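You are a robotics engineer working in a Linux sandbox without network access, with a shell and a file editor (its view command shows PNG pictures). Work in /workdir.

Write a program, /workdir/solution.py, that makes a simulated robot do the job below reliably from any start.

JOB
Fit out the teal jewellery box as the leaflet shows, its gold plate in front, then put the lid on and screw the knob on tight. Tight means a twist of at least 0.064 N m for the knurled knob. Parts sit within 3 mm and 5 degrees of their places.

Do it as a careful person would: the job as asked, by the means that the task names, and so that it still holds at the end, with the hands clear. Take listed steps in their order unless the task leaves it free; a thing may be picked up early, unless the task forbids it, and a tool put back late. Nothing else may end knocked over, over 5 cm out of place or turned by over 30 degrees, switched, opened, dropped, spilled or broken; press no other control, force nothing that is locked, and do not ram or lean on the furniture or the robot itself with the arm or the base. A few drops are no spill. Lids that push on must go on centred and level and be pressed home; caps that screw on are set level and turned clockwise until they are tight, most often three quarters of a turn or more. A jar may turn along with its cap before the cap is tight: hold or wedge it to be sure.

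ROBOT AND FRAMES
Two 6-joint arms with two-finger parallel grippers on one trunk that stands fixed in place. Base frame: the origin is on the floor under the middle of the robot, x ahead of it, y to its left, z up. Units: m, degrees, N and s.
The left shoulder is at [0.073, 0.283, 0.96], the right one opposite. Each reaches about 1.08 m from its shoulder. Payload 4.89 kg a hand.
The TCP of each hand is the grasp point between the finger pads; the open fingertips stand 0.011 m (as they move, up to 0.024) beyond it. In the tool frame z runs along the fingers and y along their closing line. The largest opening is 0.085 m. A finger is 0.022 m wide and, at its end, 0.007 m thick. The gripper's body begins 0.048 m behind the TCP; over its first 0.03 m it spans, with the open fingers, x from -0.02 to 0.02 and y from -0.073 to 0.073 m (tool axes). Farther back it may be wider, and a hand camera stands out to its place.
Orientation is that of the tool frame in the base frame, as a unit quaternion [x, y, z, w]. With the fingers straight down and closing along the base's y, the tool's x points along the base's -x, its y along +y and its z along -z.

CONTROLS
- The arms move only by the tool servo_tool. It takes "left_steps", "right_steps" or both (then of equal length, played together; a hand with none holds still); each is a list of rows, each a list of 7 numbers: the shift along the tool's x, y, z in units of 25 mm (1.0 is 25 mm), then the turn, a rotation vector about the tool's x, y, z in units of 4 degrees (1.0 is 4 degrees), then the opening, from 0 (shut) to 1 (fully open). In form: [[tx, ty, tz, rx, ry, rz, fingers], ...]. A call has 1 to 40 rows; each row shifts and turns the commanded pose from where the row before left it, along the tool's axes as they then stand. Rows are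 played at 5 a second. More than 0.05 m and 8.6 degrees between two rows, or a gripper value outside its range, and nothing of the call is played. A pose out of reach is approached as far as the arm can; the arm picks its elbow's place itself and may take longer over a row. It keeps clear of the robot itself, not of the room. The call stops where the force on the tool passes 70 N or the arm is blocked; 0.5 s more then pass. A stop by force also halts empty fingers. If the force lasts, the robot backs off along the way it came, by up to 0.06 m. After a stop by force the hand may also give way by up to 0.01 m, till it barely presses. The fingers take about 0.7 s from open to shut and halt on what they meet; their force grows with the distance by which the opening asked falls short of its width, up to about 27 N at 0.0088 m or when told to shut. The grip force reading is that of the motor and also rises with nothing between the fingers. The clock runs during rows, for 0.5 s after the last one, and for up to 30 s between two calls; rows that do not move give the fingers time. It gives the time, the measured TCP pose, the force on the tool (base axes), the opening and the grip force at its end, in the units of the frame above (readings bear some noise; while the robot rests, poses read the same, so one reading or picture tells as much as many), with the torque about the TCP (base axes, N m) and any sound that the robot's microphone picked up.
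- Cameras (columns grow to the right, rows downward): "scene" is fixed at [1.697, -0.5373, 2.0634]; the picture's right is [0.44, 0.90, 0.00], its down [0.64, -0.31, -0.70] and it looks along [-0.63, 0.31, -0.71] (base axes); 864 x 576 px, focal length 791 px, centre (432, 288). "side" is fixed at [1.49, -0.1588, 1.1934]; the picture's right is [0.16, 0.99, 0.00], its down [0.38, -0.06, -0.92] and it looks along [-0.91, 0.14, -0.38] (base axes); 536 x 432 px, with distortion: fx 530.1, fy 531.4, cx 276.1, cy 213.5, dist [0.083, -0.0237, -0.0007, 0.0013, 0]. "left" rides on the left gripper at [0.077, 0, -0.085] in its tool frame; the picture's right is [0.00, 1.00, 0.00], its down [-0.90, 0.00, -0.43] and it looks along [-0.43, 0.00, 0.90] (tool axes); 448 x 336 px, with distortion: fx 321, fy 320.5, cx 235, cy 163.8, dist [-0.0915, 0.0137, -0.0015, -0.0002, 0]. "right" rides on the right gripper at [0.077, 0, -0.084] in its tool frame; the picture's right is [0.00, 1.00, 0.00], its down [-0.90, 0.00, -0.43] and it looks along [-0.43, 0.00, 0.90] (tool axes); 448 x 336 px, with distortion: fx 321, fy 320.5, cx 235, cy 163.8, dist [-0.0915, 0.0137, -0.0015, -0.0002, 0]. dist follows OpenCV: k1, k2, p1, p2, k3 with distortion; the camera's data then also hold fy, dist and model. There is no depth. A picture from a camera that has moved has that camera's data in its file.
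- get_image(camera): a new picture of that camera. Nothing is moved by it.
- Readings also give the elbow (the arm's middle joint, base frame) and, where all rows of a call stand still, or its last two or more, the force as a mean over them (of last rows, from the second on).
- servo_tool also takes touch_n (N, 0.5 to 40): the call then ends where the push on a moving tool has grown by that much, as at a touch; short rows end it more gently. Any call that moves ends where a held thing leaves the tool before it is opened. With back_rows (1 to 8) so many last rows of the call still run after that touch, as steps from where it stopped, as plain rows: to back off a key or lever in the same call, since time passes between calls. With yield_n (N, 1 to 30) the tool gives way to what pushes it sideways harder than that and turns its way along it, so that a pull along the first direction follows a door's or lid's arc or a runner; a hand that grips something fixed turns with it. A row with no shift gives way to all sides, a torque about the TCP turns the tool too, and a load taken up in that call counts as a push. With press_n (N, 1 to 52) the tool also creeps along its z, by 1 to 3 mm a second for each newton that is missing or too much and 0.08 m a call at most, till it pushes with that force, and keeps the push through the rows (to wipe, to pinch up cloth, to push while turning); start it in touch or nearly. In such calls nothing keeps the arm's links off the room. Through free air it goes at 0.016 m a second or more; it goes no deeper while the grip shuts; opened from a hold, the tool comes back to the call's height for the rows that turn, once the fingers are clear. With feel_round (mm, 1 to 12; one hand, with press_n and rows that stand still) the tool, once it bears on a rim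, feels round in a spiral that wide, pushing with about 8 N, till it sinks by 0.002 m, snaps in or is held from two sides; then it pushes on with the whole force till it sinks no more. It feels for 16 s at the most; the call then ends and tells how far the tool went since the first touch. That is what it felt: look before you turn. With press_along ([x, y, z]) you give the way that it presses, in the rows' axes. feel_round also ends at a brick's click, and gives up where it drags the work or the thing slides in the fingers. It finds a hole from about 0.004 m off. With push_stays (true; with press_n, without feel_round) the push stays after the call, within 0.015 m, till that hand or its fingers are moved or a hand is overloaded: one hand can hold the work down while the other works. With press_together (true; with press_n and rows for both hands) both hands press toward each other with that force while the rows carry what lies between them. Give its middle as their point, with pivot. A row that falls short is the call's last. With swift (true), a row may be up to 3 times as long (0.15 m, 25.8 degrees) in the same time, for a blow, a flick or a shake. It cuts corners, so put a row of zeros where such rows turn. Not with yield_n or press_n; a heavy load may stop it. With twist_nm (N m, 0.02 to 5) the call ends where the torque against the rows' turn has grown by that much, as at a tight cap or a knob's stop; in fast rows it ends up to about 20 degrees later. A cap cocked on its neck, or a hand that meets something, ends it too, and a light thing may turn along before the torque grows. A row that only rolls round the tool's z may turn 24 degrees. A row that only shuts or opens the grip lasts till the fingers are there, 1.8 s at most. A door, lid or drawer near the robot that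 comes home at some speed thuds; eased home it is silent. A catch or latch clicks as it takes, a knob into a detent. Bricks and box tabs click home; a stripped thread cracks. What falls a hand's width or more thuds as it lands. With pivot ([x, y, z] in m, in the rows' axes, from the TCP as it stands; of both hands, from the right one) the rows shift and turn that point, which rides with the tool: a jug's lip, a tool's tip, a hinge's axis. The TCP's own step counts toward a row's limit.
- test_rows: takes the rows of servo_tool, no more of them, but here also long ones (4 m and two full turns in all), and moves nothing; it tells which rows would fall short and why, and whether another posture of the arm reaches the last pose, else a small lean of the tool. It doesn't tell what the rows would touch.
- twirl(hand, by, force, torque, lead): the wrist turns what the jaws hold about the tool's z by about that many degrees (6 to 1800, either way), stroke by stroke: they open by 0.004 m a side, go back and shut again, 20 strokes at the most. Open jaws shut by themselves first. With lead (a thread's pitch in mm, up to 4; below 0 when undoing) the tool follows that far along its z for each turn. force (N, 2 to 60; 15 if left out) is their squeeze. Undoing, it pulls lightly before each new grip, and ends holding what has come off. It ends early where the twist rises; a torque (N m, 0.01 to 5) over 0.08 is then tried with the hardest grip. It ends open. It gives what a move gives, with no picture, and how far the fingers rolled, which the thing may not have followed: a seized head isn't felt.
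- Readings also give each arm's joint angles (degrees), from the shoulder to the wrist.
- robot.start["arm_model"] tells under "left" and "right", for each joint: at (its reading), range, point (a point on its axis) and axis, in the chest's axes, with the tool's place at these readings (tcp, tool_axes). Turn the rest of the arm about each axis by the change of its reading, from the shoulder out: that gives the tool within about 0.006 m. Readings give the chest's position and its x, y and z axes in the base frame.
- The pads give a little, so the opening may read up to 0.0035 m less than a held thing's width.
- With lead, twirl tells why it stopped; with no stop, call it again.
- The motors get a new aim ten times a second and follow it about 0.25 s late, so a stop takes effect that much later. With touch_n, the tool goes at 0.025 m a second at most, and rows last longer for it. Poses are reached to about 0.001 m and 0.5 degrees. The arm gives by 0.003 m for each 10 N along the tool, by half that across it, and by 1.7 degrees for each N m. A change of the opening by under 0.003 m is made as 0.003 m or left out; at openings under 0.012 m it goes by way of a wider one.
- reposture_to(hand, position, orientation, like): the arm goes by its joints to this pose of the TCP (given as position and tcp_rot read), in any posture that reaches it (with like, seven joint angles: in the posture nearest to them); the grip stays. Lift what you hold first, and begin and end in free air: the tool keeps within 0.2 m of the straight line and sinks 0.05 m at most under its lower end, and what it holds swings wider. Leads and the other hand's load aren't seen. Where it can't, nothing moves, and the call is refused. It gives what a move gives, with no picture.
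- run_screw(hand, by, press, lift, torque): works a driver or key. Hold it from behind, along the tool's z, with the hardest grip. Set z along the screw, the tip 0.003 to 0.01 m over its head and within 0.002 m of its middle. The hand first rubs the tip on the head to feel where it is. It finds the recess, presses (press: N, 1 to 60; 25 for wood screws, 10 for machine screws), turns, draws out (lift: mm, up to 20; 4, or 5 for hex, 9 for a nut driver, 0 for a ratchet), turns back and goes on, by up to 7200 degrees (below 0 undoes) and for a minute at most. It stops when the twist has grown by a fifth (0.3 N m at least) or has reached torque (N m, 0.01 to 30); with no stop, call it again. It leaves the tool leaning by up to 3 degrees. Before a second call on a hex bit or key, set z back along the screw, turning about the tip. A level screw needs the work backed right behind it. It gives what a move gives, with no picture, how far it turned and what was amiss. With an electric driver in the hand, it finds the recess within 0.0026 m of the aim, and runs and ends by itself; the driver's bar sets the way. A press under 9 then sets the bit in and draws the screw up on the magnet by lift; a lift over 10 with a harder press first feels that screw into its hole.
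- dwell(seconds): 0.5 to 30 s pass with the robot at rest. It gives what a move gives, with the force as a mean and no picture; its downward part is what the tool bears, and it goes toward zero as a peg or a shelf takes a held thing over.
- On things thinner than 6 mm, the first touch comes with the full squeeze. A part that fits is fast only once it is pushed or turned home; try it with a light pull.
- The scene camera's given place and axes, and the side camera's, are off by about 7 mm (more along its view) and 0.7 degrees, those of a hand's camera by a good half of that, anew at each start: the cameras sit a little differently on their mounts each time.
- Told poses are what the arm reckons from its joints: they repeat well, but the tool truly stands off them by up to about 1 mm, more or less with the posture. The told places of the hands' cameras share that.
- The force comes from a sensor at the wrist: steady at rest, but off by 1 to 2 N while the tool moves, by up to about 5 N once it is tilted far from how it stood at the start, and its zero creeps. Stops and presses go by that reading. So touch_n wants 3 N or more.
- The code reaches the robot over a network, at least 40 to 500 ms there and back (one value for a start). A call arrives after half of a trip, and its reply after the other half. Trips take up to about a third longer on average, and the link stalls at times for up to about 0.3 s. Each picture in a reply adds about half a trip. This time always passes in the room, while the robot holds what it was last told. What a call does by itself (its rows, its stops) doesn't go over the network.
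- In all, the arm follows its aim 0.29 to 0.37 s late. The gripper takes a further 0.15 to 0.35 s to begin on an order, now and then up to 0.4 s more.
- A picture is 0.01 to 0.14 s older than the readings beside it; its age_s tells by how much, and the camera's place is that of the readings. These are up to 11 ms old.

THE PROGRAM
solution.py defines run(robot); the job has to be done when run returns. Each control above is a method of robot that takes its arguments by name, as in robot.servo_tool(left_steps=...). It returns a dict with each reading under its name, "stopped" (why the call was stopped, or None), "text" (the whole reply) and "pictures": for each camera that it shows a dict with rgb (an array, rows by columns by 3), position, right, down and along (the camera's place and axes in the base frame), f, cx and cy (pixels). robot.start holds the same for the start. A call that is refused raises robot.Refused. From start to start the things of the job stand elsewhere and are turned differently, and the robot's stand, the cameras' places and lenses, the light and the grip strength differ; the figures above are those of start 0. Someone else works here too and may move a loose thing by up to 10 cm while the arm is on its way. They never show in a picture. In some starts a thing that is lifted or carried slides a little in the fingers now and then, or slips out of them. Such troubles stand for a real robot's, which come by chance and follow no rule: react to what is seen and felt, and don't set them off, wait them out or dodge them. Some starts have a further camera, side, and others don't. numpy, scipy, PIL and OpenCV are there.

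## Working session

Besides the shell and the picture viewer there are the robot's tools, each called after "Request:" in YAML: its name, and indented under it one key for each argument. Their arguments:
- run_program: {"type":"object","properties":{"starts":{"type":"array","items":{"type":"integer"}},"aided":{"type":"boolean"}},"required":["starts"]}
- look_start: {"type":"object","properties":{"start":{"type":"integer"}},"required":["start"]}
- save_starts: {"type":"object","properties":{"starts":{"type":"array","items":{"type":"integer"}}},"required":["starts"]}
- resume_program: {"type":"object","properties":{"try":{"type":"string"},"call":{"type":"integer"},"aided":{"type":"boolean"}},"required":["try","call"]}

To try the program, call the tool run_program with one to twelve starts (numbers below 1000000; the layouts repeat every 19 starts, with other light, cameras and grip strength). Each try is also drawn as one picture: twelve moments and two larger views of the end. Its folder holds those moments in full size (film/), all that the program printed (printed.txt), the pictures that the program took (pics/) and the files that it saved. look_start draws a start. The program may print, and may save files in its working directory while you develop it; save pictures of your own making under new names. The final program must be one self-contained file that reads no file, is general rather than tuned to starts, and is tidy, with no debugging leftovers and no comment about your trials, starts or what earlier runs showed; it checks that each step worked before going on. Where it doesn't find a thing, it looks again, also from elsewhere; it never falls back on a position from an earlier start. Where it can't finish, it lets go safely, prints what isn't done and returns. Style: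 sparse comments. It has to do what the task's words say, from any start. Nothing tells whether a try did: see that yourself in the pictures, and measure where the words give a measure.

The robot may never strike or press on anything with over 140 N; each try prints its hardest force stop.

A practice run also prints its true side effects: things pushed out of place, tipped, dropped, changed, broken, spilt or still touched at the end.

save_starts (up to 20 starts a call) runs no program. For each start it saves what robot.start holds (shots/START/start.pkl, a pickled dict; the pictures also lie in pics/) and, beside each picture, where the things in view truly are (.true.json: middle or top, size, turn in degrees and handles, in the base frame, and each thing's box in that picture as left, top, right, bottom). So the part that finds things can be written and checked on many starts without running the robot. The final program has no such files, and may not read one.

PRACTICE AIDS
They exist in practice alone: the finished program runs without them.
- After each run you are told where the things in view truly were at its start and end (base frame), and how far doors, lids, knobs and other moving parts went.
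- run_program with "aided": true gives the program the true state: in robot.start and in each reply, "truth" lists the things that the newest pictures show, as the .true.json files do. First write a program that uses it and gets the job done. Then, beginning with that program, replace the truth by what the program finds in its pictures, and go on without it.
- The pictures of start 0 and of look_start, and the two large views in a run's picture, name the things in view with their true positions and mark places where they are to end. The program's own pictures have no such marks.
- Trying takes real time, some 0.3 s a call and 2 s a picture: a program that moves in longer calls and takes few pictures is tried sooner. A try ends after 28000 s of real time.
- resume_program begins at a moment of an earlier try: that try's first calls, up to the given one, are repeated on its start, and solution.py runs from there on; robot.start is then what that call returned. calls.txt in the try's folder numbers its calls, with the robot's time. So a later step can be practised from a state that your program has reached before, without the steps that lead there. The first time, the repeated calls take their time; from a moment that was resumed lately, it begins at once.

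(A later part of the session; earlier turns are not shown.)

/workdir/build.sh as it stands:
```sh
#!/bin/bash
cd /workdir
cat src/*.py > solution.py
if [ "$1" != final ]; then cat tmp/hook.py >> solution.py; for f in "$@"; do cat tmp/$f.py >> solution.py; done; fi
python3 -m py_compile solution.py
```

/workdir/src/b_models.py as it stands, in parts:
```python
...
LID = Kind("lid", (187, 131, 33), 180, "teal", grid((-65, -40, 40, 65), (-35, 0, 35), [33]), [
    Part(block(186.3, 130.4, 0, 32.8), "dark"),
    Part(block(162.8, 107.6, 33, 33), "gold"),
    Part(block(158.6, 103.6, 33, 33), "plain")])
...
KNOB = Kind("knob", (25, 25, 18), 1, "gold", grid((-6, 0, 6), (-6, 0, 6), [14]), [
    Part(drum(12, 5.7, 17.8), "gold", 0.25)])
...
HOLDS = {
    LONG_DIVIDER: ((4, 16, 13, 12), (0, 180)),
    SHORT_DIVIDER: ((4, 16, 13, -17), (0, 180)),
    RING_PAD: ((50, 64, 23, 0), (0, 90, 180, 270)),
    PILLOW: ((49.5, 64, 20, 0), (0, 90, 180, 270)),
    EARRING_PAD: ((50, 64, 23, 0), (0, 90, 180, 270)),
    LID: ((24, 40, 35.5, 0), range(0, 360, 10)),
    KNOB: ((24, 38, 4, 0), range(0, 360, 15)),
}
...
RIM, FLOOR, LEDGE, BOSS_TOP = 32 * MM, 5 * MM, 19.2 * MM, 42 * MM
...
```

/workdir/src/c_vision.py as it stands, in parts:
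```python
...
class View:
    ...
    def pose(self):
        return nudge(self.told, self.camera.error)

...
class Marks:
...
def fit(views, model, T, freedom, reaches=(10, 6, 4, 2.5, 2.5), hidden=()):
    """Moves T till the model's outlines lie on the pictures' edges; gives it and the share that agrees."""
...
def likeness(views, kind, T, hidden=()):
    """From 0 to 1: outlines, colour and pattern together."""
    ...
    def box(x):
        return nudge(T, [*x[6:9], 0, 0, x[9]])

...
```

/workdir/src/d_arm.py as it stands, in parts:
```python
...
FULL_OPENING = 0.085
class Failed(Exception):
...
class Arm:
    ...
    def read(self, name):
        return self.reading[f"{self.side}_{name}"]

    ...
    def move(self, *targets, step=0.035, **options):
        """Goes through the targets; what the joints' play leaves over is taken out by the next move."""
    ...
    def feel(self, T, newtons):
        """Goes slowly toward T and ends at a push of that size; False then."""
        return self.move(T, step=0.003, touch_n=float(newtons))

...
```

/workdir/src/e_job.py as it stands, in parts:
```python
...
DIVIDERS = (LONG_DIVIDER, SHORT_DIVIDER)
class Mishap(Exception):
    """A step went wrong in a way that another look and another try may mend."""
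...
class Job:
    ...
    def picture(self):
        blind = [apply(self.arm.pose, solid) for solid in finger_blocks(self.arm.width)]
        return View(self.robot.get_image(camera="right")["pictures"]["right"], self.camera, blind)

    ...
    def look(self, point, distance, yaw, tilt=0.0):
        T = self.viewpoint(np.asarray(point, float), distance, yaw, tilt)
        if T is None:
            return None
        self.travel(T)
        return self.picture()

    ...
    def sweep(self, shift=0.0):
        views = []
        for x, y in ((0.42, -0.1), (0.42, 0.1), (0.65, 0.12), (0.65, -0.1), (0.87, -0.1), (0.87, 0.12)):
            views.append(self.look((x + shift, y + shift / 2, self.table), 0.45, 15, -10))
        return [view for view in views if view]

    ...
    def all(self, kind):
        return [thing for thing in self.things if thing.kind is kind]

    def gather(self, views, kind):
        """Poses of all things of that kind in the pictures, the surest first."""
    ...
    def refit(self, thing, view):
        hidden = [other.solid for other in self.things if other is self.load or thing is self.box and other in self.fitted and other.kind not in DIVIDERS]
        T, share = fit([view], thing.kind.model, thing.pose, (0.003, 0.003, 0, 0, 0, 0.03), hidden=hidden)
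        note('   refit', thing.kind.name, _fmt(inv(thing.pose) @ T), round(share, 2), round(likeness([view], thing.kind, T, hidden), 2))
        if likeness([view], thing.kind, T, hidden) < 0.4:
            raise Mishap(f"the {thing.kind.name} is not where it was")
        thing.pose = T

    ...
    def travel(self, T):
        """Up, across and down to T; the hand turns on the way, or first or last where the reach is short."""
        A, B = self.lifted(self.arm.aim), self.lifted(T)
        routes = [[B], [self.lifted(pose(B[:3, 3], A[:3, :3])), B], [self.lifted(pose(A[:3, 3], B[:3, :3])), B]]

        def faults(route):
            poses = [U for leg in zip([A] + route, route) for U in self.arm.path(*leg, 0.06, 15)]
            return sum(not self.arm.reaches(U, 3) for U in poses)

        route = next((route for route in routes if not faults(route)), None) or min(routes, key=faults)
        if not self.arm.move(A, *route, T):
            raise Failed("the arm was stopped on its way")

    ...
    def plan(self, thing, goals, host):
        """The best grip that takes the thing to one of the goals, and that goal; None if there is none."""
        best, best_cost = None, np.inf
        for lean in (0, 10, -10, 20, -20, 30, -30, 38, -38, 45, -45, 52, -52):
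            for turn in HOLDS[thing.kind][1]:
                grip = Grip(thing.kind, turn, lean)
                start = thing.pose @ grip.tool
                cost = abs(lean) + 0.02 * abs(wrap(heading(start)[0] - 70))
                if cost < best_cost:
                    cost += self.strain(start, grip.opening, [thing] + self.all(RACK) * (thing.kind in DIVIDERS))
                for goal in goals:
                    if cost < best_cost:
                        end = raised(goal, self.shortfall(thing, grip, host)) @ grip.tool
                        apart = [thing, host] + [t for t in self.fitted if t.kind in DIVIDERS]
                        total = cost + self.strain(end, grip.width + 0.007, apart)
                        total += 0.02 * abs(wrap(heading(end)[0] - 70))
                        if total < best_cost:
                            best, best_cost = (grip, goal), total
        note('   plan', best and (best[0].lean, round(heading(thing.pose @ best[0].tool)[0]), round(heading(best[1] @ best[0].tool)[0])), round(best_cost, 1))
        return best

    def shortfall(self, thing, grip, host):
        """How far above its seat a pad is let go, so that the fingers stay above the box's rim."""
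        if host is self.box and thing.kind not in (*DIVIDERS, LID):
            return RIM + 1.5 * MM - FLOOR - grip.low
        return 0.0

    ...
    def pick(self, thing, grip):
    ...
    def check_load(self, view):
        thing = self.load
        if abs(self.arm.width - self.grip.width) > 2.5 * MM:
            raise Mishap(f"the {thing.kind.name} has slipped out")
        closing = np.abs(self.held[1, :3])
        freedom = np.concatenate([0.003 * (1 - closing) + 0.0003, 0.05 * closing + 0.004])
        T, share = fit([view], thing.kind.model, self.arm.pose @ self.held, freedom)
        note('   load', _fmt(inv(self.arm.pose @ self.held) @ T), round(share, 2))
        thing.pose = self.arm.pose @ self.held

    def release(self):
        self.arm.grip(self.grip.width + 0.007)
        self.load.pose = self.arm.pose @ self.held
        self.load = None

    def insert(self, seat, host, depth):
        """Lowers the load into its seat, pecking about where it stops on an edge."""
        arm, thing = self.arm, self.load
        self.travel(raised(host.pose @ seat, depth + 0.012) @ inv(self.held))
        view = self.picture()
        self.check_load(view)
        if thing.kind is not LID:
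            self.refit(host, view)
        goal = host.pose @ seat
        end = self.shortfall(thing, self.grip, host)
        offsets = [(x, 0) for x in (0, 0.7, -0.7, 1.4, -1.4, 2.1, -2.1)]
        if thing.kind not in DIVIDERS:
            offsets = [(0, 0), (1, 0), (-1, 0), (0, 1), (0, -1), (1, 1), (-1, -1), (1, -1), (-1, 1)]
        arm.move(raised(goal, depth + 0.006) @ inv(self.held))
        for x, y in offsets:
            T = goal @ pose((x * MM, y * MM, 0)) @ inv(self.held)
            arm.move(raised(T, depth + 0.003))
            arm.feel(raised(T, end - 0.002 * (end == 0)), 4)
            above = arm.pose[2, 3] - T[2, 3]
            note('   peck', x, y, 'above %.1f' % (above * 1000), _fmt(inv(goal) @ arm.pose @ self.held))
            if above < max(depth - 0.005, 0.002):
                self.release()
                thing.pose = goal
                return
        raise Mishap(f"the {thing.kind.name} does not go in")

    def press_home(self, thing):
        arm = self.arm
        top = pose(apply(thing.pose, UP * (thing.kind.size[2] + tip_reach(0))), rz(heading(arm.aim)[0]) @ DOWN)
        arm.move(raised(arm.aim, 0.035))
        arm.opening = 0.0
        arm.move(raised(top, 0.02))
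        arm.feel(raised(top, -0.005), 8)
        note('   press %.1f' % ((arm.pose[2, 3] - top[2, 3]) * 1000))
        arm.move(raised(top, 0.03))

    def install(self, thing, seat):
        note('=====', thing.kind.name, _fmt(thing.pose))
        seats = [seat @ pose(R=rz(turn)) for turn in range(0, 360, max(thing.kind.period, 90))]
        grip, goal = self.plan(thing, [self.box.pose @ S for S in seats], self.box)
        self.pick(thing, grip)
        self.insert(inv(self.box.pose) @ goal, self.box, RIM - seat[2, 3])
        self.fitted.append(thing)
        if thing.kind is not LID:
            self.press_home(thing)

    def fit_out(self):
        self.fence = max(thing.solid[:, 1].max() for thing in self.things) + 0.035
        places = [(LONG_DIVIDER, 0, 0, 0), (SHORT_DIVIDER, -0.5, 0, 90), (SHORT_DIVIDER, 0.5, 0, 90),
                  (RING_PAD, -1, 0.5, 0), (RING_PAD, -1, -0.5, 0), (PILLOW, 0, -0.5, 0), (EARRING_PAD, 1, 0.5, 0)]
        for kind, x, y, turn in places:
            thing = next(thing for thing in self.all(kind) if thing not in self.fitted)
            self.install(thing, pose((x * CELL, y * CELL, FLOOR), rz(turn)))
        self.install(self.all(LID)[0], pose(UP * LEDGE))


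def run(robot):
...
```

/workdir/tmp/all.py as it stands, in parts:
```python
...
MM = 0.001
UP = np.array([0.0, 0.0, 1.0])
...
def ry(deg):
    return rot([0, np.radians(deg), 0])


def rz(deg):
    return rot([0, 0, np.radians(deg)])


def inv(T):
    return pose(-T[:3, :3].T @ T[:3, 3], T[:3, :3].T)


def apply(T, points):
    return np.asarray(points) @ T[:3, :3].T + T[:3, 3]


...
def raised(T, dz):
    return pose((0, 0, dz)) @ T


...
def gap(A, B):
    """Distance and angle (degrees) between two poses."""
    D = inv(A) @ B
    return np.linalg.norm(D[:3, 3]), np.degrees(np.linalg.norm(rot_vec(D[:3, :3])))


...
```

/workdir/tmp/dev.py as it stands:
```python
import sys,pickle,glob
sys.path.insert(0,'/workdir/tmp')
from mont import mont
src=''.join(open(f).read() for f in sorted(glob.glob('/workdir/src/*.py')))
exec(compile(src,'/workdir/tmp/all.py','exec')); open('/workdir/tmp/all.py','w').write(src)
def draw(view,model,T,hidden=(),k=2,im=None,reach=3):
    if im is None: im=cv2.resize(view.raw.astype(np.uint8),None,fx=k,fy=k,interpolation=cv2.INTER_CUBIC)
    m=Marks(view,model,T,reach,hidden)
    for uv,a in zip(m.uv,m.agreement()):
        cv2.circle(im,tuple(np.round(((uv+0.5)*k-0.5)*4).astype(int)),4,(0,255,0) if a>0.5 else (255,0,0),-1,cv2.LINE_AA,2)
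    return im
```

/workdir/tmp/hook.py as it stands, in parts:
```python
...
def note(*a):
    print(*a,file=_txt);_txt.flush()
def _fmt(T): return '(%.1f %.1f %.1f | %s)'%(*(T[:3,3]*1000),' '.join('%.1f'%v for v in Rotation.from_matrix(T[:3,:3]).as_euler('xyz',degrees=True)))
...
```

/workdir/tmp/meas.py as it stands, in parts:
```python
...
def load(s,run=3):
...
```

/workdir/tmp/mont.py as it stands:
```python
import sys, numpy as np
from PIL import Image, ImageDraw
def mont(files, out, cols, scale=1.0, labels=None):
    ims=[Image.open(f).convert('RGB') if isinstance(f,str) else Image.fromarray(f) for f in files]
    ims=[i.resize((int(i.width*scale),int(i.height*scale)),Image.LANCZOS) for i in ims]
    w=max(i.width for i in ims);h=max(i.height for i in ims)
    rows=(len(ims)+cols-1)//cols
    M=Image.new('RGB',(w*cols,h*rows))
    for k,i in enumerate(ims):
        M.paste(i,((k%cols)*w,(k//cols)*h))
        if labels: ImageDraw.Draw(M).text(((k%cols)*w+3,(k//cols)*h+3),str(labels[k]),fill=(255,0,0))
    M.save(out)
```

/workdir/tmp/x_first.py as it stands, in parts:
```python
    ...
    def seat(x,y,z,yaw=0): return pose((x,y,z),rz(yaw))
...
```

```bash
cd /workdir && awk '/=====/,0' runs/009_start0/dev.txt | cut -c1-170 | head -70; python3 - <<'E'
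exec(open('tmp/dev.py').read())
fs=sorted(glob.glob('runs/009_start0/pics/*_right.png'))[12:]
ims=[]
for f in fs:
    im=cv2.imread(f)[...,::-1]
    ims.append(cv2.resize(im[0:120,155:315],None,fx=2.8,fy=2.8,interpolation=cv2.INTER_CUBIC))
mont(fs+ims,'tmp/o.png',4,1)
E
```

```text
===== long divider (421.9 189.8 748.7 | 0.0 0.0 16.1)
   plan (0, 16, 1) 2.5
#24 t=60.6 r servo n=26  [0.4101, 0.1863, 0.8364] F [0.4, -0.3, -0.1] M [0.06, 0.06, 0.01] w 0.0156 0.1 
#25 pic right
   refit long divider (0.3 0.9 0.0 | 0.0 0.0 -0.1) 0.8 0.8
#26 t=62.1 r servo n=2  [0.4108, 0.1874, 0.8139] F [-0.4, -0.4, 0.3] M [0.05, -0.07, 0.01] w 0.0156 0.0 
#27 t=65.5 r servo n=13 {'touch_n': 6.0} [0.4108, 0.1878, 0.7867] F [-0.2, 0.0, 0.0] M [0.0, -0.04, 0.02] w 0.0156 0.1 
#28 t=67.1 r servo n=2  [0.4108, 0.1879, 0.7867] F [0.0, 0.1, -0.1] M [-0.01, -0.01, 0.02] w 0.0039 23.1 
#29 pic right
   load (0.0 -0.0 0.2 | 0.0 -0.2 -0.2) 0.9
#30 t=69.0 r servo n=4  [0.4106, 0.1877, 0.8408] F [-0.4, -0.1, -0.8] M [0.02, -0.05, -0.01] w 0.0039 23.0 
      T long divider 1 [0.42, 0.191, 0.815] 16.0 tilt 0 in tool [-10.   1.  26.]
#31 pic right
   load (2.2 0.0 -1.4 | -0.0 -1.5 -0.1) 0.72
#32 t=72.6 r servo n=12  [0.6221, 0.067, 0.8224] F [0.0, 0.3, 0.2] M [-0.04, 0.0, 0.01] w 0.0039 23.4 
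      T long divider 1 [0.632, 0.068, 0.797] 1.0 tilt 0 in tool [-10.   1.  25.]
#33 pic right
   load (-1.5 0.4 1.0 | -0.1 -2.5 -0.3) 0.22
   refit box (0.0 0.1 0.0 | 0.0 0.0 -0.0) 0.96 0.96
#34 t=74.2 r servo n=2  [0.6226, 0.068, 0.816] F [0.3, -0.5, 0.1] M [0.07, 0.04, 0.01] w 0.0039 23.3 
      T long divider 1 [0.633, 0.068, 0.79] 0.0 tilt 0 in tool [-11.  -0.  26.]
#35 t=75.4 r servo n=2  [0.6222, 0.0672, 0.8129] F [-0.1, -0.5, -0.4] M [0.08, -0.01, 0.01] w 0.0039 23.0 
      T long divider 1 [0.632, 0.068, 0.787] 0.0 tilt 0 in tool [-10.   1.  26.]
#36 t=77.0 r servo n=14 {'touch_n': 4.0} [0.622, 0.0674, 0.8097] F [0.1, 0.0, 0.0] M [0.0, 0.01, 0.01] w 0.0039 23.4 stopped in row 4 (right hand): the force on the tool 
      T long divider 1 [0.632, 0.068, 0.784] 0.0 tilt 0 in tool [-10.   1.  26.]
   peck 0 0 above 26.5 (-0.5 -0.1 26.5 | -0.0 -0.1 -0.2)
#37 t=78.2 r servo n=2  [0.6237, 0.068, 0.8131] F [-0.2, 0.1, -0.4] M [-0.02, -0.03, -0.02] w 0.0039 22.7 
      T long divider 1 [0.634, 0.068, 0.788] 1.0 tilt 0 in tool [-10.  -0.  25.]
#38 t=79.8 r servo n=14 {'touch_n': 4.0} [0.6235, 0.0678, 0.8095] F [-0.7, -0.6, 0.1] M [0.02, -0.04, 0.01] w 0.0039 23.4 stopped in row 5 (right hand): the force on the 
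      T long divider 1 [0.634, 0.068, 0.784] 1.0 tilt 0 in tool [-11.   0.  25.]
   peck 0.7 0 above 26.3 (1.0 0.3 26.3 | -0.0 -0.1 0.2)
#39 t=81.1 r servo n=2  [0.622, 0.0673, 0.8127] F [0.3, -0.4, -0.8] M [0.07, 0.04, -0.01] w 0.0039 23.2 
      T long divider 1 [0.632, 0.068, 0.787] 0.0 tilt 1 in tool [-10.   1.  26.]
#40 t=82.8 r servo n=14 {'touch_n': 4.0} [0.6219, 0.0672, 0.8087] F [0.0, -0.1, 0.0] M [0.01, 0.0, 0.0] w 0.0039 22.8 stopped in row 5 (right hand): the force on the tool
      T long divider 1 [0.632, 0.068, 0.783] 0.0 tilt 1 in tool [-10.   1.  26.]
   peck -0.7 0 above 25.5 (-0.9 -0.2 25.5 | 0.2 0.4 -0.1)
#41 t=84.0 r servo n=2  [0.6237, 0.0676, 0.8129] F [-0.3, -0.1, -0.5] M [0.02, -0.05, 0.0] w 0.0039 23.3 
      T long divider 1 [0.634, 0.068, 0.787] 1.0 tilt 0 in tool [-10.   0.  26.]
#42 t=85.7 r servo n=14 {'touch_n': 4.0} [0.6236, 0.0676, 0.8081] F [0.0, -0.3, -0.7] M [0.05, -0.01, 0.01] w 0.0039 22.7 stopped in row 5 (right hand): the force on the 
      T long divider 1 [0.634, 0.068, 0.783] 1.0 tilt 0 in tool [-11.   0.  25.]
   peck 1.4 0 above 24.9 (1.1 0.2 24.9 | -0.0 -0.1 0.3)
#43 t=86.9 r servo n=2  [0.6214, 0.0676, 0.8138] F [-0.1, -0.1, -0.6] M [0.02, -0.03, -0.01] w 0.0039 23.3 
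      T long divider 1 [0.631, 0.068, 0.788] 0.0 tilt 0 in tool [-10.   0.  26.]
#44 t=88.5 r servo n=14 {'touch_n': 4.0} [0.6214, 0.0675, 0.8087] F [0.2, -0.7, -0.7] M [0.11, 0.03, 0.0] w 0.0039 22.7 stopped in row 5 (right hand): the force on the to
      T long divider 1 [0.631, 0.068, 0.783] 0.0 tilt 1 in tool [-10.   0.  26.]
   peck -1.4 0 above 25.5 (-1.1 -0.1 25.5 | -0.2 -0.1 -0.1)
#45 t=89.7 r servo n=2  [0.6246, 0.067, 0.8137] F [0.5, -0.2, -0.8] M [0.03, 0.07, -0.01] w 0.0039 23.3 
      T long divider 1 [0.635, 0.067, 0.788] 0.0 tilt 1 in tool [-11.  -0.  26.]
#46 t=91.3 r servo n=14 {'touch_n': 4.0} [0.6247, 0.0674, 0.81] F [0.2, -0.5, -0.1] M [0.06, 0.03, 0.01] w 0.0039 23.4 stopped in row 4 (right hand): the force on the too
      T long divider 1 [0.635, 0.068, 0.785] 0.0 tilt 1 in tool [-10.   1.  25.]
   peck 2.1 0 above 26.8 (2.2 -0.1 26.8 | -0.0 -0.1 -0.1)
#47 t=92.5 r servo n=2  [0.6205, 0.0676, 0.8136] F [0.0, 0.0, -0.7] M [0.0, 0.01, 0.0] w 0.0039 23.6 
      T long divider 1 [0.63, 0.068, 0.788] 0.0 tilt 1 in tool [-10.   0.  26.]
#48 t=94.1 r servo n=14 {'touch_n': 4.0} [0.6205, 0.0676, 0.8085] F [0.2, -0.2, -0.1] M [0.03, 0.02, 0.01] w 0.0039 23.7 stopped in row 5 (right hand): the force on the t
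      T long divider 1 [0.63, 0.068, 0.783] 0.0 tilt 1 in tool [-10.   0.  25.]
   peck -2.1 0 above 25.3 (-2.1 0.3 25.3 | 0.2 0.1 -0.1)
Traceback (most recent call last):
  File "solution.py", line 993, in run
    try: _dev(r) if '_dev' in globals() else _run(r)
                                             ~~~~^^^
  File "solution.py", line 953, in run
    job.fit_out()
    ~~~~~~~~~~~^^
  File "solution.py", line 945, in fit_out
    self.install(thing, pose((x * CELL, y * CELL, FLOOR), rz(turn)))
    ~~~~~~~~~~~~^^^^^^^^^^^^^^^^^^^^^^^^^^^^^^^^^^^^^^^^^^^^^^^^^^^^
  File "solution.py", line 934, in install
    self.insert(inv(self.box.pose) @ goal, self.box, RIM - seat[2, 3])
    ~~~~~~~~~~~^^^^^^^^^^^^^^^^^^^^^^^^^^^^^^^^^^^^^^^^^^^^^^^^^^^^^^^
  File "solution.py", line 917, in insert
```

View /workdir/tmp/o.png

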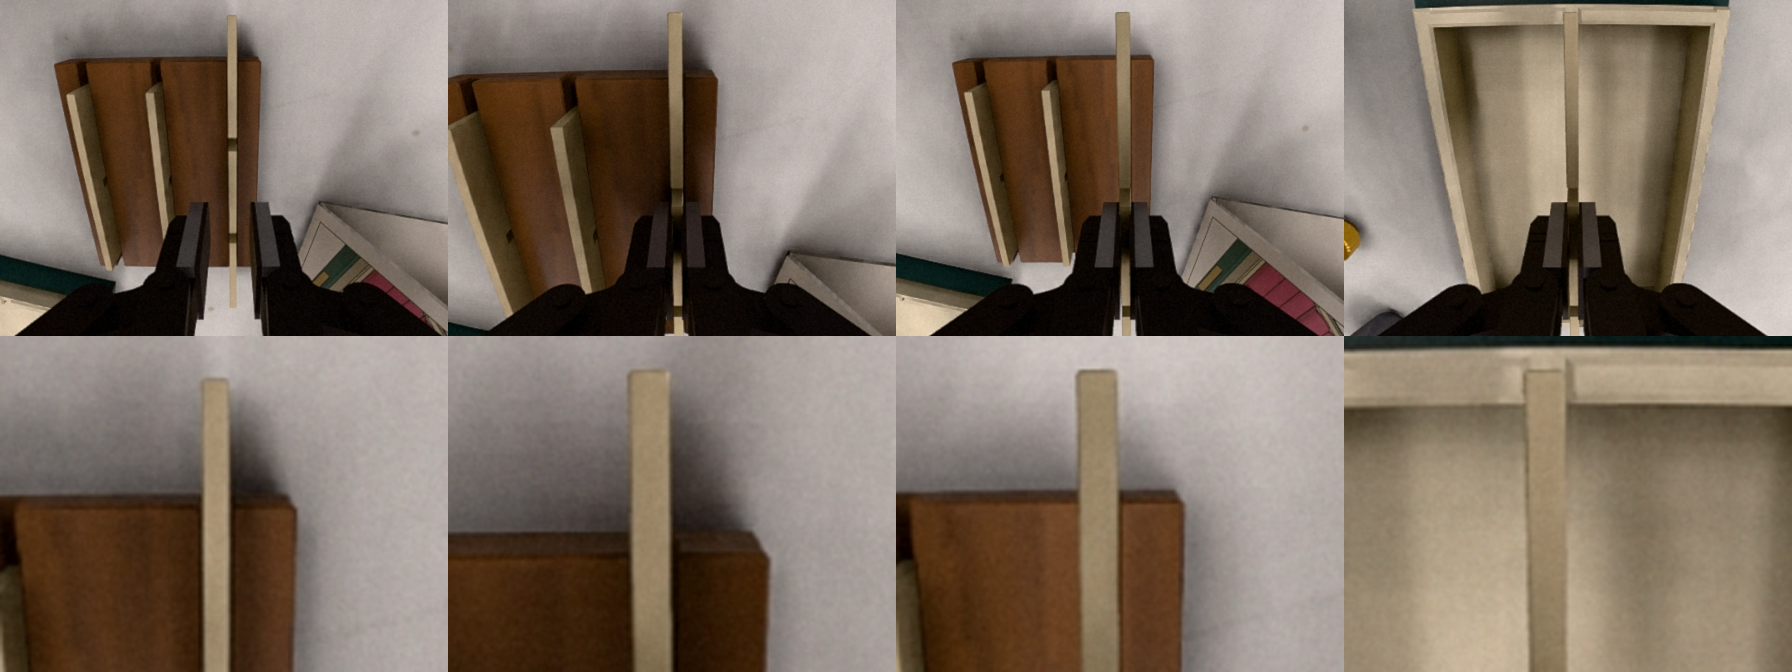

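```bash
cd /workdir && python3 - <<'E'
p='src/e_job.py';s=open(p).read()
a=s.index("    def insert(self, seat, host, depth):");b=s.index("    def press_home")
s=s[:a]+'''    def slot_in(self, goal):
        """Dips one end of the divider in, slides it against the wall and then levels and lowers it."""
        arm, half = self.arm, self.load.kind.size[0] / 2
        end = np.sign(self.held[0, 0])
        depth = RIM - FLOOR

        def tool(dip, slide, height):
            corner = pose((end * half, 0, 0))
            tilt = pose((end * slide, 0, height), ry(end * np.degrees(dip / (2 * half))))
            return goal @ corner @ tilt @ inv(corner) @ inv(self.held)

        def tell(tag, ok):
            note('   ', tag, ok, _fmt(inv(goal) @ arm.pose @ self.held), arm.force)

        arm.move(tool(0.009, -0.002, depth + 0.006))
        arm.move(tool(0.009, -0.002, depth + 0.003))
        tell('dip', arm.feel(tool(0.009, -0.002, depth - 0.0045), 4))
        tell('slide', arm.move(tool(0.009, 0.0018, depth - 0.0045), step=0.002))
        tell('level', arm.feel(tool(0, 0.0014, depth - 0.005), 5))
        tell('lower', arm.feel(tool(0, 0.001, -0.002), 6))

    def peck_in(self, goal, depth, end):
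        arm = self.arm
        arm.move(raised(goal, depth + 0.006) @ inv(self.held))
        for x, y in [(0, 0), (1, 0), (-1, 0), (0, 1), (0, -1), (1, 1), (-1, -1), (1, -1), (-1, 1)]:
            T = goal @ pose((x * MM, y * MM, 0)) @ inv(self.held)
            arm.move(raised(T, depth + 0.003))
            arm.feel(raised(T, end - 0.002 * (end == 0)), 5)
            above = arm.pose[2, 3] - T[2, 3]
            note('   peck', x, y, 'above %.1f' % (above * 1000), _fmt(inv(goal) @ arm.pose @ self.held))
            if above < max(depth - 0.005, 0.002):
                return
        raise Mishap(f"the {self.load.kind.name} does not go in")

    def insert(self, seat, host, depth):
        thing = self.load
        self.travel(raised(host.pose @ seat, depth + 0.012) @ inv(self.held))
        view = self.picture()
        self.check_load(view)
        if thing.kind is not LID:
            self.refit(host, view)
        goal = host.pose @ seat
        if thing.kind in DIVIDERS:
            self.slot_in(goal)
        else:
            self.peck_in(goal, depth, self.shortfall(thing, self.grip, host))
        self.release()
        thing.pose = goal

'''+s[b:]
open(p,'w').write(s)
E
./build.sh
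```

```text
(no output)
```

Request:
run_program:
  starts: [0]
  aided: true

```text
start 0: the program ran to its end; ended at 186 s after 96 calls; force stops 0; side effects: jb rings0 is still touched; picture: runs/010_start0/film.png
truly, at the start (base frame, m): teal jewellery box middle [0.633, 0.068, 0.756], turned 1.0 degrees; long divider middle [0.421, 0.19, 0.761], turned 16.0 degrees; short divider middle [0.441, 0.119, 0.761], turned 16.0 degrees; short divider middle [0.431, 0.155, 0.761], turned 16.0 degrees; ring pad middle [0.369, -0.014, 0.758], turned 22.0 degrees; ring pad middle [0.923, -0.021, 0.758], turned -179.0 degrees; watch pillow middle [0.776, -0.076, 0.758], turned 130.0 degrees; earring pad middle [0.563, -0.103, 0.758], turned -163.0 degrees; teal box lid middle [0.926, 0.112, 0.763], turned 0.0 degrees; knurled knob middle [0.673, -0.081, 0.749], turned 37.0 degrees; leaflet middle [0.631, 0.36, 0.873], turned 4.0 degrees; divider rack middle [0.431, 0.155, 0.749], turned 16.0 degrees
truly, at the end (base frame, m): teal jewellery box middle [0.632, 0.064, 0.756], turned 0.0 degrees; long divider middle [0.632, 0.064, 0.758], turned 0.0 degrees; short divider middle [0.605, 0.065, 0.758], turned 90.0 degrees; short divider middle [0.66, 0.064, 0.758], turned 90.0 degrees; ring pad middle [0.577, 0.094, 0.803], turned 0.0 degrees; ring pad middle [0.923, -0.021, 0.758], turned -179.0 degrees; watch pillow middle [0.776, -0.076, 0.758], turned 130.0 degrees; earring pad middle [0.563, -0.103, 0.758], turned -163.0 degrees; teal box lid middle [0.926, 0.112, 0.763], turned 0.0 degrees; knurled knob middle [0.673, -0.081, 0.749], turned 37.0 degrees; divider rack middle [0.431, 0.155, 0.749], turned 16.0 degrees; leaflet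 middle [0.631, 0.36, 0.873], turned 4.0 degrees
Traceback (most recent call last):
  File "solution.py", line 1016, in run
    try: _dev(r) if '_dev' in globals() else _run(r)
                                             ~~~~^^^
  File "solution.py", line 976, in run
    job.fit_out()
    ~~~~~~~~~~~^^
  File "solution.py", line 968, in fit_out
    self.install(thing, pose((x * CELL, y * CELL, FLOOR), rz(turn)))
    ~~~~~~~~~~~~^^^^^^^^^^^^^^^^^^^^^^^^^^^^^^^^^^^^^^^^^^^^^^^^^^^^
  File "solution.py", line 957, in install
    self.insert(inv(self.box.pose) @ goal, self.box, RIM - seat[2, 3])
    ~~~~~~~~~~~^^^^^^^^^^^^^^^^^^^^^^^^^^^^^^^^^^^^^^^^^^^^^^^^^^^^^^^
  File "solution.py", line 933, in insert
    self.refit(host, view)
    ~~~~~~~~~~^^^^^^^^^^^^
  File "solution.py", line 792, in refit
    raise Mishap(f"the {thing.kind.name} is not where it was")
<run_path>.Mishap: the box is not where it was
```

```bash
cd /workdir && awk '/=====/,0' runs/010_start0/dev.txt | grep -v '^#' | grep -v 'T .* divider' | cut -c1-170 | head -52; python3 - <<'E'
exec(open('tmp/dev.py').read())
fs=sorted(glob.glob('runs/010_start0/pics/*_right.png'))
mont(fs[-1:],'tmp/o.png',4,1)
E
```

```text
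===== long divider (421.8 189.9 748.6 | 0.0 0.0 16.1)
   plan (0, 16, 1) 2.5
   refit long divider (0.4 0.8 0.0 | 0.0 0.0 0.0) 0.79 0.79
   load (-0.3 -0.0 0.3 | -0.0 0.1 -0.4) 0.88
   load (1.6 0.1 -1.6 | -0.0 -1.2 -0.2) 0.72
   load (-1.3 0.3 0.8 | -0.1 -3.0 -0.3) 0.23
   refit box (0.3 0.3 0.0 | 0.0 0.0 0.0) 0.97 0.97
    dip False (1.9 0.1 30.9 | 0.3 -3.0 0.2) [-0.2 -0.1 -0.8]
      T teal jewellery box 1 [0.631, 0.068, 0.756] 0.0 tilt 0 in tool [-10.   0.  53.]
    slide True (-2.0 -0.3 27.2 | 0.1 -3.5 -0.4) [ 0.7 -1.   0.2]
    level True (-1.9 -0.0 22.0 | -0.0 -0.1 -0.3) [-0.1 -0.6 -0.3]
    lower False (-0.7 0.2 0.2 | -0.1 -0.1 -0.1) [-0.4 -0.1 -0.1]
   press -0.7
===== short divider (442.3 118.8 748.6 | 0.0 0.0 16.1)
   plan (0, 16, 91) 1.5
   refit short divider (-0.4 0.8 0.0 | 0.0 0.0 0.1) 0.98 0.98
   load (0.3 0.2 1.0 | -0.1 0.4 -0.0) 0.98
   load (0.1 -0.1 -1.3 | 0.0 -0.3 0.1) 0.88
   load (-0.5 -0.6 1.3 | 0.2 0.4 0.2) 0.24
   refit box (-2.0 0.5 0.0 | 0.0 0.0 -0.5) 0.95 0.95
    dip True (1.9 -0.6 26.6 | 0.2 -4.9 0.1) [ 0.3 -0.4  0. ]
    slide True (-1.7 0.3 27.3 | 0.2 -4.9 -0.4) [-0.1  1.6  0.6]
      T teal jewellery box 1 [0.631, 0.066, 0.756] 1.0 tilt 0 in tool [ 17. -27.  48.]
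    level True (-1.9 0.2 22.1 | -0.2 -0.2 -0.1) [ 0.3 -0.3 -0.1]
    lower False (-1.5 0.4 0.7 | 0.0 0.0 -0.1) [ 0.1 -0.6  0.3]
   press -0.8
===== short divider (432.0 154.3 748.6 | 0.0 0.0 16.1)
   plan (0, 16, 90) 1.5
   refit short divider (0.1 0.8 0.0 | 0.0 0.0 0.1) 0.98 0.98
   load (-0.1 0.0 0.0 | -0.0 -0.8 -0.1) 0.96
   load (-0.1 0.2 -1.4 | -0.0 -1.1 -0.1) 0.84
   load (-0.6 -0.6 0.5 | 0.2 -0.2 0.2) 0.32
   refit box (-0.4 -2.0 0.0 | 0.0 0.0 0.5) 0.97 0.97
    dip True (2.1 0.8 26.5 | 0.3 -4.8 -0.2) [-0.3 -0.5 -0.4]
    slide True (-1.6 -0.4 28.0 | -0.2 -4.7 0.3) [-0.2  0.6 -0.8]
      T teal jewellery box 1 [0.632, 0.064, 0.756] 0.0 tilt 0 in tool [18. 28. 48.]
    level True (-1.2 -0.3 21.6 | -0.2 -0.3 -0.0) [0.  0.2 0.3]
    lower True (-1.5 -0.7 -0.2 | -0.1 0.4 -0.1) [-0.1  1.6  2.6]
   press -0.4
===== ring pad (369.5 -14.5 740.1 | 0.0 0.0 -157.7)
   plan (0, 112, 91) 1.3
   refit ring pad (0.0 -0.5 0.0 | 0.0 0.0 -0.2) 0.95 0.95
   load (-0.6 0.2 0.7 | -0.6 -0.2 -0.0) 0.89
      T ring pad 1 [0.369, -0.014, 0.821] 22.0 tilt 0 in tool [-0.  0. 26.]
   load (-0.6 -0.3 0.6 | -0.2 -0.2 -0.0) 0.87
      T ring pad 1 [0.577, 0.094, 0.803] 0.0 tilt 0 in tool [ 0.  0. 26.]
   load (-0.5 -0.1 0.8 | -0.5 -0.2 -0.0) 0.9
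   refit box (0.5 -2.3 0.0 | 0.0 0.0 -0.4) 0.95 0.0
Traceback (most recent call last):
  File "solution.py", line 1016, in run
    try: _dev(r) if '_dev' in globals() else _run(r)
                                             ~~~~^^^
```

View /workdir/tmp/o.png

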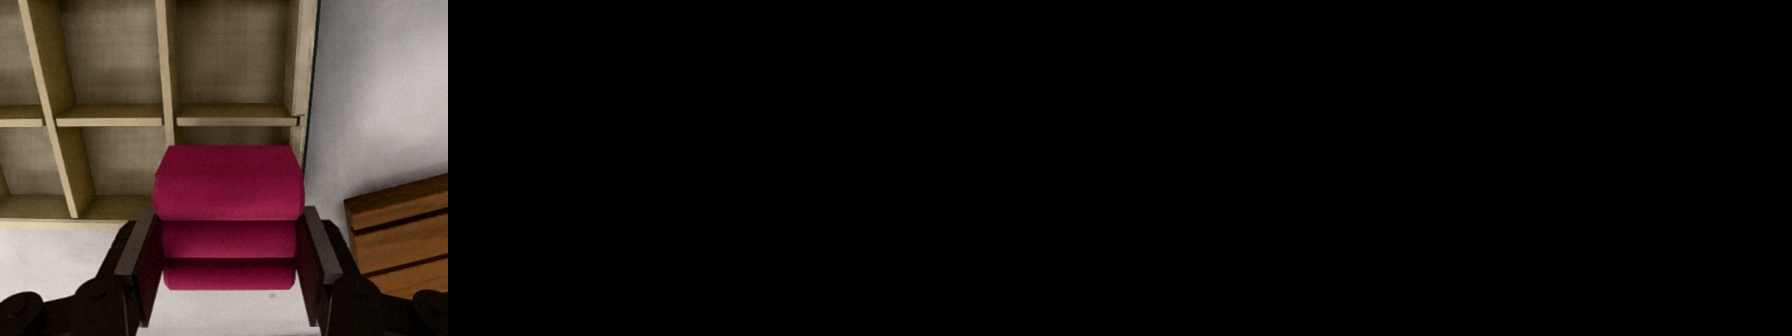

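```bash
cd /workdir && python3 - <<'E'
p='src/e_job.py';s=open(p).read()
s=s.replace("        if likeness([view], thing.kind, T, hidden) < 0.4:","        if (share if thing is self.box else likeness([view], thing.kind, T, hidden)) < 0.4:")
s=s.replace("arm.feel(tool(0.009, -0.002, depth - 0.0045), 4)","arm.feel(tool(0.009, -0.002, depth - 0.0045), 10)")
open(p,'w').write(s)
E
./build.sh
```

```text
(no output)
```

Request:
run_program:
  starts: [0]
  aided: true

```text
start 0: the program ran to its end; ended at 185 s after 95 calls; force stops 0; side effects: none; picture: runs/011_start0/film.png
truly, at the start (base frame, m): teal jewellery box middle [0.633, 0.068, 0.756], turned 1.0 degrees; long divider middle [0.421, 0.19, 0.761], turned 16.0 degrees; short divider middle [0.441, 0.119, 0.761], turned 16.0 degrees; short divider middle [0.431, 0.155, 0.761], turned 16.0 degrees; ring pad middle [0.369, -0.014, 0.758], turned 22.0 degrees; ring pad middle [0.923, -0.021, 0.758], turned -179.0 degrees; watch pillow middle [0.776, -0.076, 0.758], turned 130.0 degrees; earring pad middle [0.563, -0.103, 0.758], turned -163.0 degrees; teal box lid middle [0.926, 0.112, 0.763], turned 0.0 degrees; knurled knob middle [0.673, -0.081, 0.749], turned 37.0 degrees; leaflet middle [0.631, 0.36, 0.873], turned 4.0 degrees; divider rack middle [0.431, 0.155, 0.749], turned 16.0 degrees
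truly, at the end (base frame, m): teal jewellery box middle [0.631, 0.064, 0.756], turned 1.0 degrees; long divider middle [0.631, 0.064, 0.758], turned 1.0 degrees; short divider middle [0.604, 0.064, 0.758], turned 90.0 degrees; short divider middle [0.659, 0.065, 0.758], turned 91.0 degrees; ring pad middle [0.505, 0.066, 0.758], turned -5.0 degrees; ring pad middle [0.923, -0.021, 0.758], turned -179.0 degrees; watch pillow middle [0.776, -0.076, 0.758], turned 130.0 degrees; earring pad middle [0.563, -0.103, 0.758], turned -163.0 degrees; teal box lid middle [0.926, 0.112, 0.763], turned 0.0 degrees; knurled knob middle [0.673, -0.081, 0.749], turned 37.0 degrees; divider rack middle [0.431, 0.155, 0.749], turned 16.0 degrees; leaflet middle [0.631, 0.36, 0.873], turned 4.0 degrees
Traceback (most recent call last):
  File "solution.py", line 1016, in run
    try: _dev(r) if '_dev' in globals() else _run(r)
                                             ~~~~^^^
  File "solution.py", line 976, in run
    job.fit_out()
    ~~~~~~~~~~~^^
  File "solution.py", line 968, in fit_out
    self.install(thing, pose((x * CELL, y * CELL, FLOOR), rz(turn)))
    ~~~~~~~~~~~~^^^^^^^^^^^^^^^^^^^^^^^^^^^^^^^^^^^^^^^^^^^^^^^^^^^^
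  File "solution.py", line 957, in install
    self.insert(inv(self.box.pose) @ goal, self.box, RIM - seat[2, 3])
    ~~~~~~~~~~~^^^^^^^^^^^^^^^^^^^^^^^^^^^^^^^^^^^^^^^^^^^^^^^^^^^^^^^
  File "solution.py", line 929, in insert
    self.travel(raised(host.pose @ seat, depth + 0.012) @ inv(self.held))
    ~~~~~~~~~~~^^^^^^^^^^^^^^^^^^^^^^^^^^^^^^^^^^^^^^^^^^^^^^^^^^^^^^^^^^
  File "solution.py", line 816, in travel
    raise Failed("the arm was stopped on its way")
<run_path>.Failed: the arm was stopped on its way
```

```bash
cd /workdir && awk '/===== ring/,/Traceback/' runs/011_start0/dev.txt | cut -c1-420; grep -E "dip|slide|level|lower" runs/011_start0/dev.txt | grep -v '^#'; tail -3 runs/011_start0/calls.txt | cut -c1-600
```

```text
===== ring pad (369.4 -14.4 739.7 | 0.0 0.0 -157.6)
   plan (0, 112, 91) 1.3
#87 t=172.7 r servo n=14  [0.3692, -0.0143, 0.8334] F [0.4, -0.4, -0.1] M [0.07, 0.04, 0.01] w 0.0639 0.1 
#88 pic right
   refit ring pad (-0.2 -0.3 0.0 | 0.0 0.0 -0.2) 0.94 0.94
#89 t=174.3 r servo n=2  [0.3695, -0.0141, 0.8116] F [-0.4, -0.7, 0.3] M [0.11, -0.07, 0.02] w 0.0639 0.0 
#90 t=177.7 r servo n=13 {'touch_n': 6.0} [0.3696, -0.0144, 0.7837] F [0.2, 0.0, 0.6] M [-0.01, 0.01, 0.02] w 0.0639 0.0 
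#91 t=180.1 r servo n=2  [0.3695, -0.0143, 0.7838] F [0.0, 0.1, 0.1] M [-0.01, 0.0, 0.02] w 0.0501 26.7 
#92 pic right
   load (-0.5 0.6 0.9 | -0.3 -0.1 0.1) 0.9
#93 t=182.0 r servo n=4  [0.3691, -0.0142, 0.8461] F [0.1, 0.1, -0.2] M [0.0, 0.0, 0.0] w 0.0501 26.1 
      T ring pad 1 [0.369, -0.014, 0.814] 22.0 tilt 0 in tool [-0. -0. 32.]
#94 pic right
   load (-0.7 0.8 -6.3 | 0.2 -0.2 0.1) 0.89
#95 t=184.9 r servo n=12  [0.556, 0.0822, 0.8471] F [-0.7, -0.6, 0.2] M [0.1, -0.12, 0.01] w 0.0015 1.4 stopped in row 9 (right hand): the held thing left the tool; the commanded pose is now the measured one
      T ring pad 1 [0.505, 0.066, 0.758] -5.0 tilt 0 
Traceback (most recent call last):
93 182.0 s servo_tool
94 182.2 s get_image
95 184.9 s servo_tool
```

```bash
cd /workdir && python3 - <<'E'
p='src/b_models.py';s=open(p).read()
s=s.replace("RING_PAD: ((50, 64, 23, 0)","RING_PAD: ((50, 64, 12, 0)").replace("PILLOW: ((49.5, 64, 20, 0)","PILLOW: ((49.5, 64, 12, 0)").replace("EARRING_PAD: ((50, 64, 23, 0)","EARRING_PAD: ((50, 64, 12, 0)")
s=s.replace("LONG_DIVIDER: ((4, 16, 13, 12)","LONG_DIVIDER: ((4, 16, 11.5, 12)").replace("SHORT_DIVIDER: ((4, 16, 13, -17)","SHORT_DIVIDER: ((4, 16, 11.5, -17)")
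s=s.replace("KNOB: ((24, 38, 4, 0)","KNOB: ((24, 38, 2.5, 0)")
open(p,'w').write(s)
p='src/e_job.py';s=open(p).read()
s=s.replace('''        if not self.arm.move(A, *route, T):
            raise Failed("the arm was stopped on its way")''','''        if not self.arm.move(A, *route, T):
            raise Mishap("the arm was stopped on its way")''')
s=s.replace('''        thing.pose = self.arm.pose @ self.held

''','''        if thing.kind not in DIVIDERS and share > 0.5 and (thing.kind is LID or gap(T, self.arm.pose @ self.held)[0] > 1.5 * MM):
            self.held = inv(self.arm.pose) @ T
        thing.pose = self.arm.pose @ self.held

''')
s=s.replace('''        T, share = fit([view], thing.kind.model, self.arm.pose @ self.held, freedom)
''','''        if thing.kind is LID:
            freedom = (0.002, 0.002, 0.002, 0.02, 0.02, 0.05)
        T, share = fit([view], thing.kind.model, self.arm.pose @ self.held, freedom, (20, 14, 10, 6, 4, 2.5, 2.5))
''')
s=s.replace('''            if above < max(depth - 0.005, 0.002):''','''            if above < depth - 0.004:''')
a=s.index("    def install(self, thing, seat):");b=s.index("    def fit_out")
s=s[:a]+'''    def find(self, thing):
        arm = self.arm
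        if self.load:
            if arm.width > self.grip.width - 2.5 * MM:
                raise Failed("still held")
            self.load = None
        arm.move(raised(arm.aim, 0.06))
        arm.opening = FULL_OPENING
        if thing.kind in DIVIDERS:
            self.look(arm.aim[:3, 3] * (1, 1, 0) + UP * self.table, 0.3, 20)
            raise Failed("divider lost")
        known = [other.pose for other in self.all(thing.kind) if other is not thing]
        found = [T for T in self.gather(self.sweep(), thing.kind) if all(gap(T, U)[0] > 0.03 for U in known)]
        if not found:
            raise Failed("not found")
        thing.pose = found[0]

    def install(self, thing, seat):
        for _ in range(5):
            note('=====', thing.kind.name, _fmt(thing.pose))
            try:
                seats = [seat @ pose(R=rz(turn)) for turn in range(0, 360, max(thing.kind.period, 90))]
                grip, goal = self.plan(thing, [self.box.pose @ S for S in seats], self.box)
                self.pick(thing, grip)
                if thing.kind is KNOB:
                    return self.screw()
                self.insert(inv(self.box.pose) @ goal, self.box, RIM - seat[2, 3])
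                self.fitted.append(thing)
                if thing.kind is not LID:
                    self.press_home(thing)
                else:
                    self.arm.move(raised(self.arm.aim, 0.05))
                return
            except Mishap as error:
                note('MISHAP', error)
                self.find(thing)

    def screw(self):
        arm, lid = self.arm, self.all(LID)[0]
        goal = pose(apply(lid.pose, UP * BOSS_TOP), (arm.pose @ self.held)[:3, :3])
        self.travel(raised(goal, 0.015) @ inv(self.held))
        view = self.picture()
        self.check_load(view)
        self.refit(lid, view)
        goal[:3, 3] = apply(lid.pose, UP * BOSS_TOP)
        arm.move(raised(goal, 0.009) @ inv(self.held))
        arm.feel(raised(goal, -0.004) @ inv(self.held), 5)
        note('knob at', _fmt(inv(lid.pose) @ arm.pose @ self.held))
        self.picture()

'''+s[b:]
s=s.replace('''        self.install(self.all(LID)[0], pose(UP * LEDGE))
''','''        self.install(self.all(LID)[0], pose(UP * LEDGE))
        self.install(self.all(KNOB)[0], pose(UP * (LEDGE + BOSS_TOP)))
''')
s=s.replace("thing.kind not in (*DIVIDERS, LID):","thing.kind not in (*DIVIDERS, LID, KNOB):")
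s=s.replace("apart = [thing, host] + [t for t in self.fitted if t.kind in DIVIDERS]","apart = [thing, host] + [t for t in self.fitted if t.kind in DIVIDERS]")
open(p,'w').write(s)
E
./build.sh
```

```text
(no output)
```

Request:
run_program:
  starts: [0]
  aided: true

```text
start 0: the program ran to its end; ended at 79 s after 35 calls; force stops 0; side effects: none; picture: runs/012_start0/film.png
truly, at the start (base frame, m): teal jewellery box middle [0.633, 0.068, 0.756], turned 1.0 degrees; long divider middle [0.421, 0.19, 0.761], turned 16.0 degrees; short divider middle [0.441, 0.119, 0.761], turned 16.0 degrees; short divider middle [0.431, 0.155, 0.761], turned 16.0 degrees; ring pad middle [0.369, -0.014, 0.758], turned 22.0 degrees; ring pad middle [0.923, -0.021, 0.758], turned -179.0 degrees; watch pillow middle [0.776, -0.076, 0.758], turned 130.0 degrees; earring pad middle [0.563, -0.103, 0.758], turned -163.0 degrees; teal box lid middle [0.926, 0.112, 0.763], turned 0.0 degrees; knurled knob middle [0.673, -0.081, 0.749], turned 37.0 degrees; leaflet middle [0.631, 0.36, 0.873], turned 4.0 degrees; divider rack middle [0.431, 0.155, 0.749], turned 16.0 degrees
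truly, at the end (base frame, m): teal jewellery box middle [0.633, 0.068, 0.756], turned 1.0 degrees; long divider middle [0.505, 0.154, 0.759], turned 17.0 degrees; short divider middle [0.441, 0.119, 0.761], turned 16.0 degrees; short divider middle [0.431, 0.155, 0.761], turned 16.0 degrees; ring pad middle [0.369, -0.014, 0.758], turned 22.0 degrees; ring pad middle [0.923, -0.021, 0.758], turned -179.0 degrees; watch pillow middle [0.776, -0.076, 0.758], turned 130.0 degrees; earring pad middle [0.563, -0.103, 0.758], turned -163.0 degrees; teal box lid middle [0.926, 0.112, 0.763], turned 0.0 degrees; knurled knob middle [0.673, -0.081, 0.749], turned 37.0 degrees; divider rack middle [0.431, 0.155, 0.749], turned 16.0 degrees; leaflet middle [0.631, 0.36, 0.873], turned 4.0 degrees
Traceback (most recent call last):
  File "solution.py", line 982, in install
    self.insert(inv(self.box.pose) @ goal, self.box, RIM - seat[2, 3])
    ~~~~~~~~~~~^^^^^^^^^^^^^^^^^^^^^^^^^^^^^^^^^^^^^^^^^^^^^^^^^^^^^^^
  File "solution.py", line 933, in insert
    self.travel(raised(host.pose @ seat, depth + 0.012) @ inv(self.held))
    ~~~~~~~~~~~^^^^^^^^^^^^^^^^^^^^^^^^^^^^^^^^^^^^^^^^^^^^^^^^^^^^^^^^^^
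  File "solution.py", line 816, in travel
    raise Mishap("the arm was stopped on its way")
<run_path>.Mishap: the arm was stopped on its way

During handling of the above exception, another exception occurred:

Traceback (most recent call last):
  File "solution.py", line 1061, in run
    try: _dev(r) if '_dev' in globals() else _run(r)
                                             ~~~~^^^
  File "solution.py", line 1021, in run
    job.fit_out()
    ~~~~~~~~~~~^^
  File "solution.py", line 1012, in fit_out
    self.install(thing, pose((x * CELL, y * CELL, FLOOR), rz(turn)))
    ~~~~~~~~~~~~^^^^^^^^^^^^^^^^^^^^^^^^^^^^^^^^^^^^^^^^^^^^^^^^^^^^
  File "solution.py", line 991, in install
    self.find(thing)
    ~~~~~~~~~^^^^^^^
  File "solution.py", line 966, in find
    raise Failed("divider lost")
<run_path>.Failed: divider lost
```

```bash
cd /workdir && awk '/=====/,/Traceback/' runs/012_start0/dev.txt | cut -c1-300; python3 - <<'E'
exec(open('tmp/dev.py').read())
fs=sorted(glob.glob('runs/012_start0/pics/*_right.png'))
mont(fs[-3:],'tmp/o.png',3,1)
E
```

```text
===== long divider (421.8 189.8 747.4 | 0.0 0.0 16.0)
   plan (0, 16, 1) 2.5
#24 t=63.3 r servo n=26  [0.4105, 0.1874, 0.8333] F [0.3, 0.3, -0.4] M [-0.03, 0.03, 0.01] w 0.0156 0.1 
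#25 pic right
   refit long divider (0.2 0.7 0.0 | 0.0 0.0 0.1) 0.79 0.79
#26 t=64.8 r servo n=2  [0.4102, 0.1872, 0.8114] F [0.0, -0.1, 0.1] M [0.02, -0.01, 0.01] w 0.0156 0.1 
#27 t=68.3 r servo n=13 {'touch_n': 6.0} [0.4104, 0.1874, 0.783] F [-0.3, -0.8, -0.3] M [0.11, -0.04, 0.02] w 0.0156 0.0 
#28 t=69.9 r servo n=2  [0.4104, 0.1874, 0.7831] F [-0.5, -0.7, -0.3] M [0.09, -0.07, 0.02] w 0.0039 22.9 
#29 pic right
   load (0.6 -0.0 -0.4 | 0.0 -0.9 -0.0) 0.89
#30 t=71.8 r servo n=4  [0.4105, 0.1875, 0.8373] F [-0.3, -0.5, 0.0] M [0.07, -0.04, -0.02] w 0.0039 23.1 
      T long divider 1 [0.42, 0.19, 0.815] 16.0 tilt 0 in tool [-10.  -0.  22.]
#31 pic right
   load (1.5 -0.1 -1.2 | 0.0 -2.0 0.0) 0.7
#32 t=74.4 r servo n=12  [0.5855, 0.0872, 0.836] F [-0.4, -0.1, -0.9] M [0.0, -0.06, 0.01] w 0.0 21.8 stopped in row 8 (right hand): the held thing left the tool; the commanded pose is now the measured one
      T long divider 1 [0.505, 0.154, 0.759] 17.0 tilt 90 
      T short divider 1 [0.441, 0.119, 0.761] 16.0 tilt 2 
MISHAP the arm was stopped on its way
#33 t=75.8 r servo n=3  [0.585, 0.0872, 0.8956] F [0.0, -0.2, -0.4] M [0.02, -0.01, -0.02] w 0.0 21.8 
#34 t=79.0 r servo n=8  [0.5352, 0.0688, 0.9245] F [0.1, -0.5, -0.4] M [0.08, 0.01, 0.0] w 0.0852 0.0 
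#35 pic right
Traceback (most recent call last):
```

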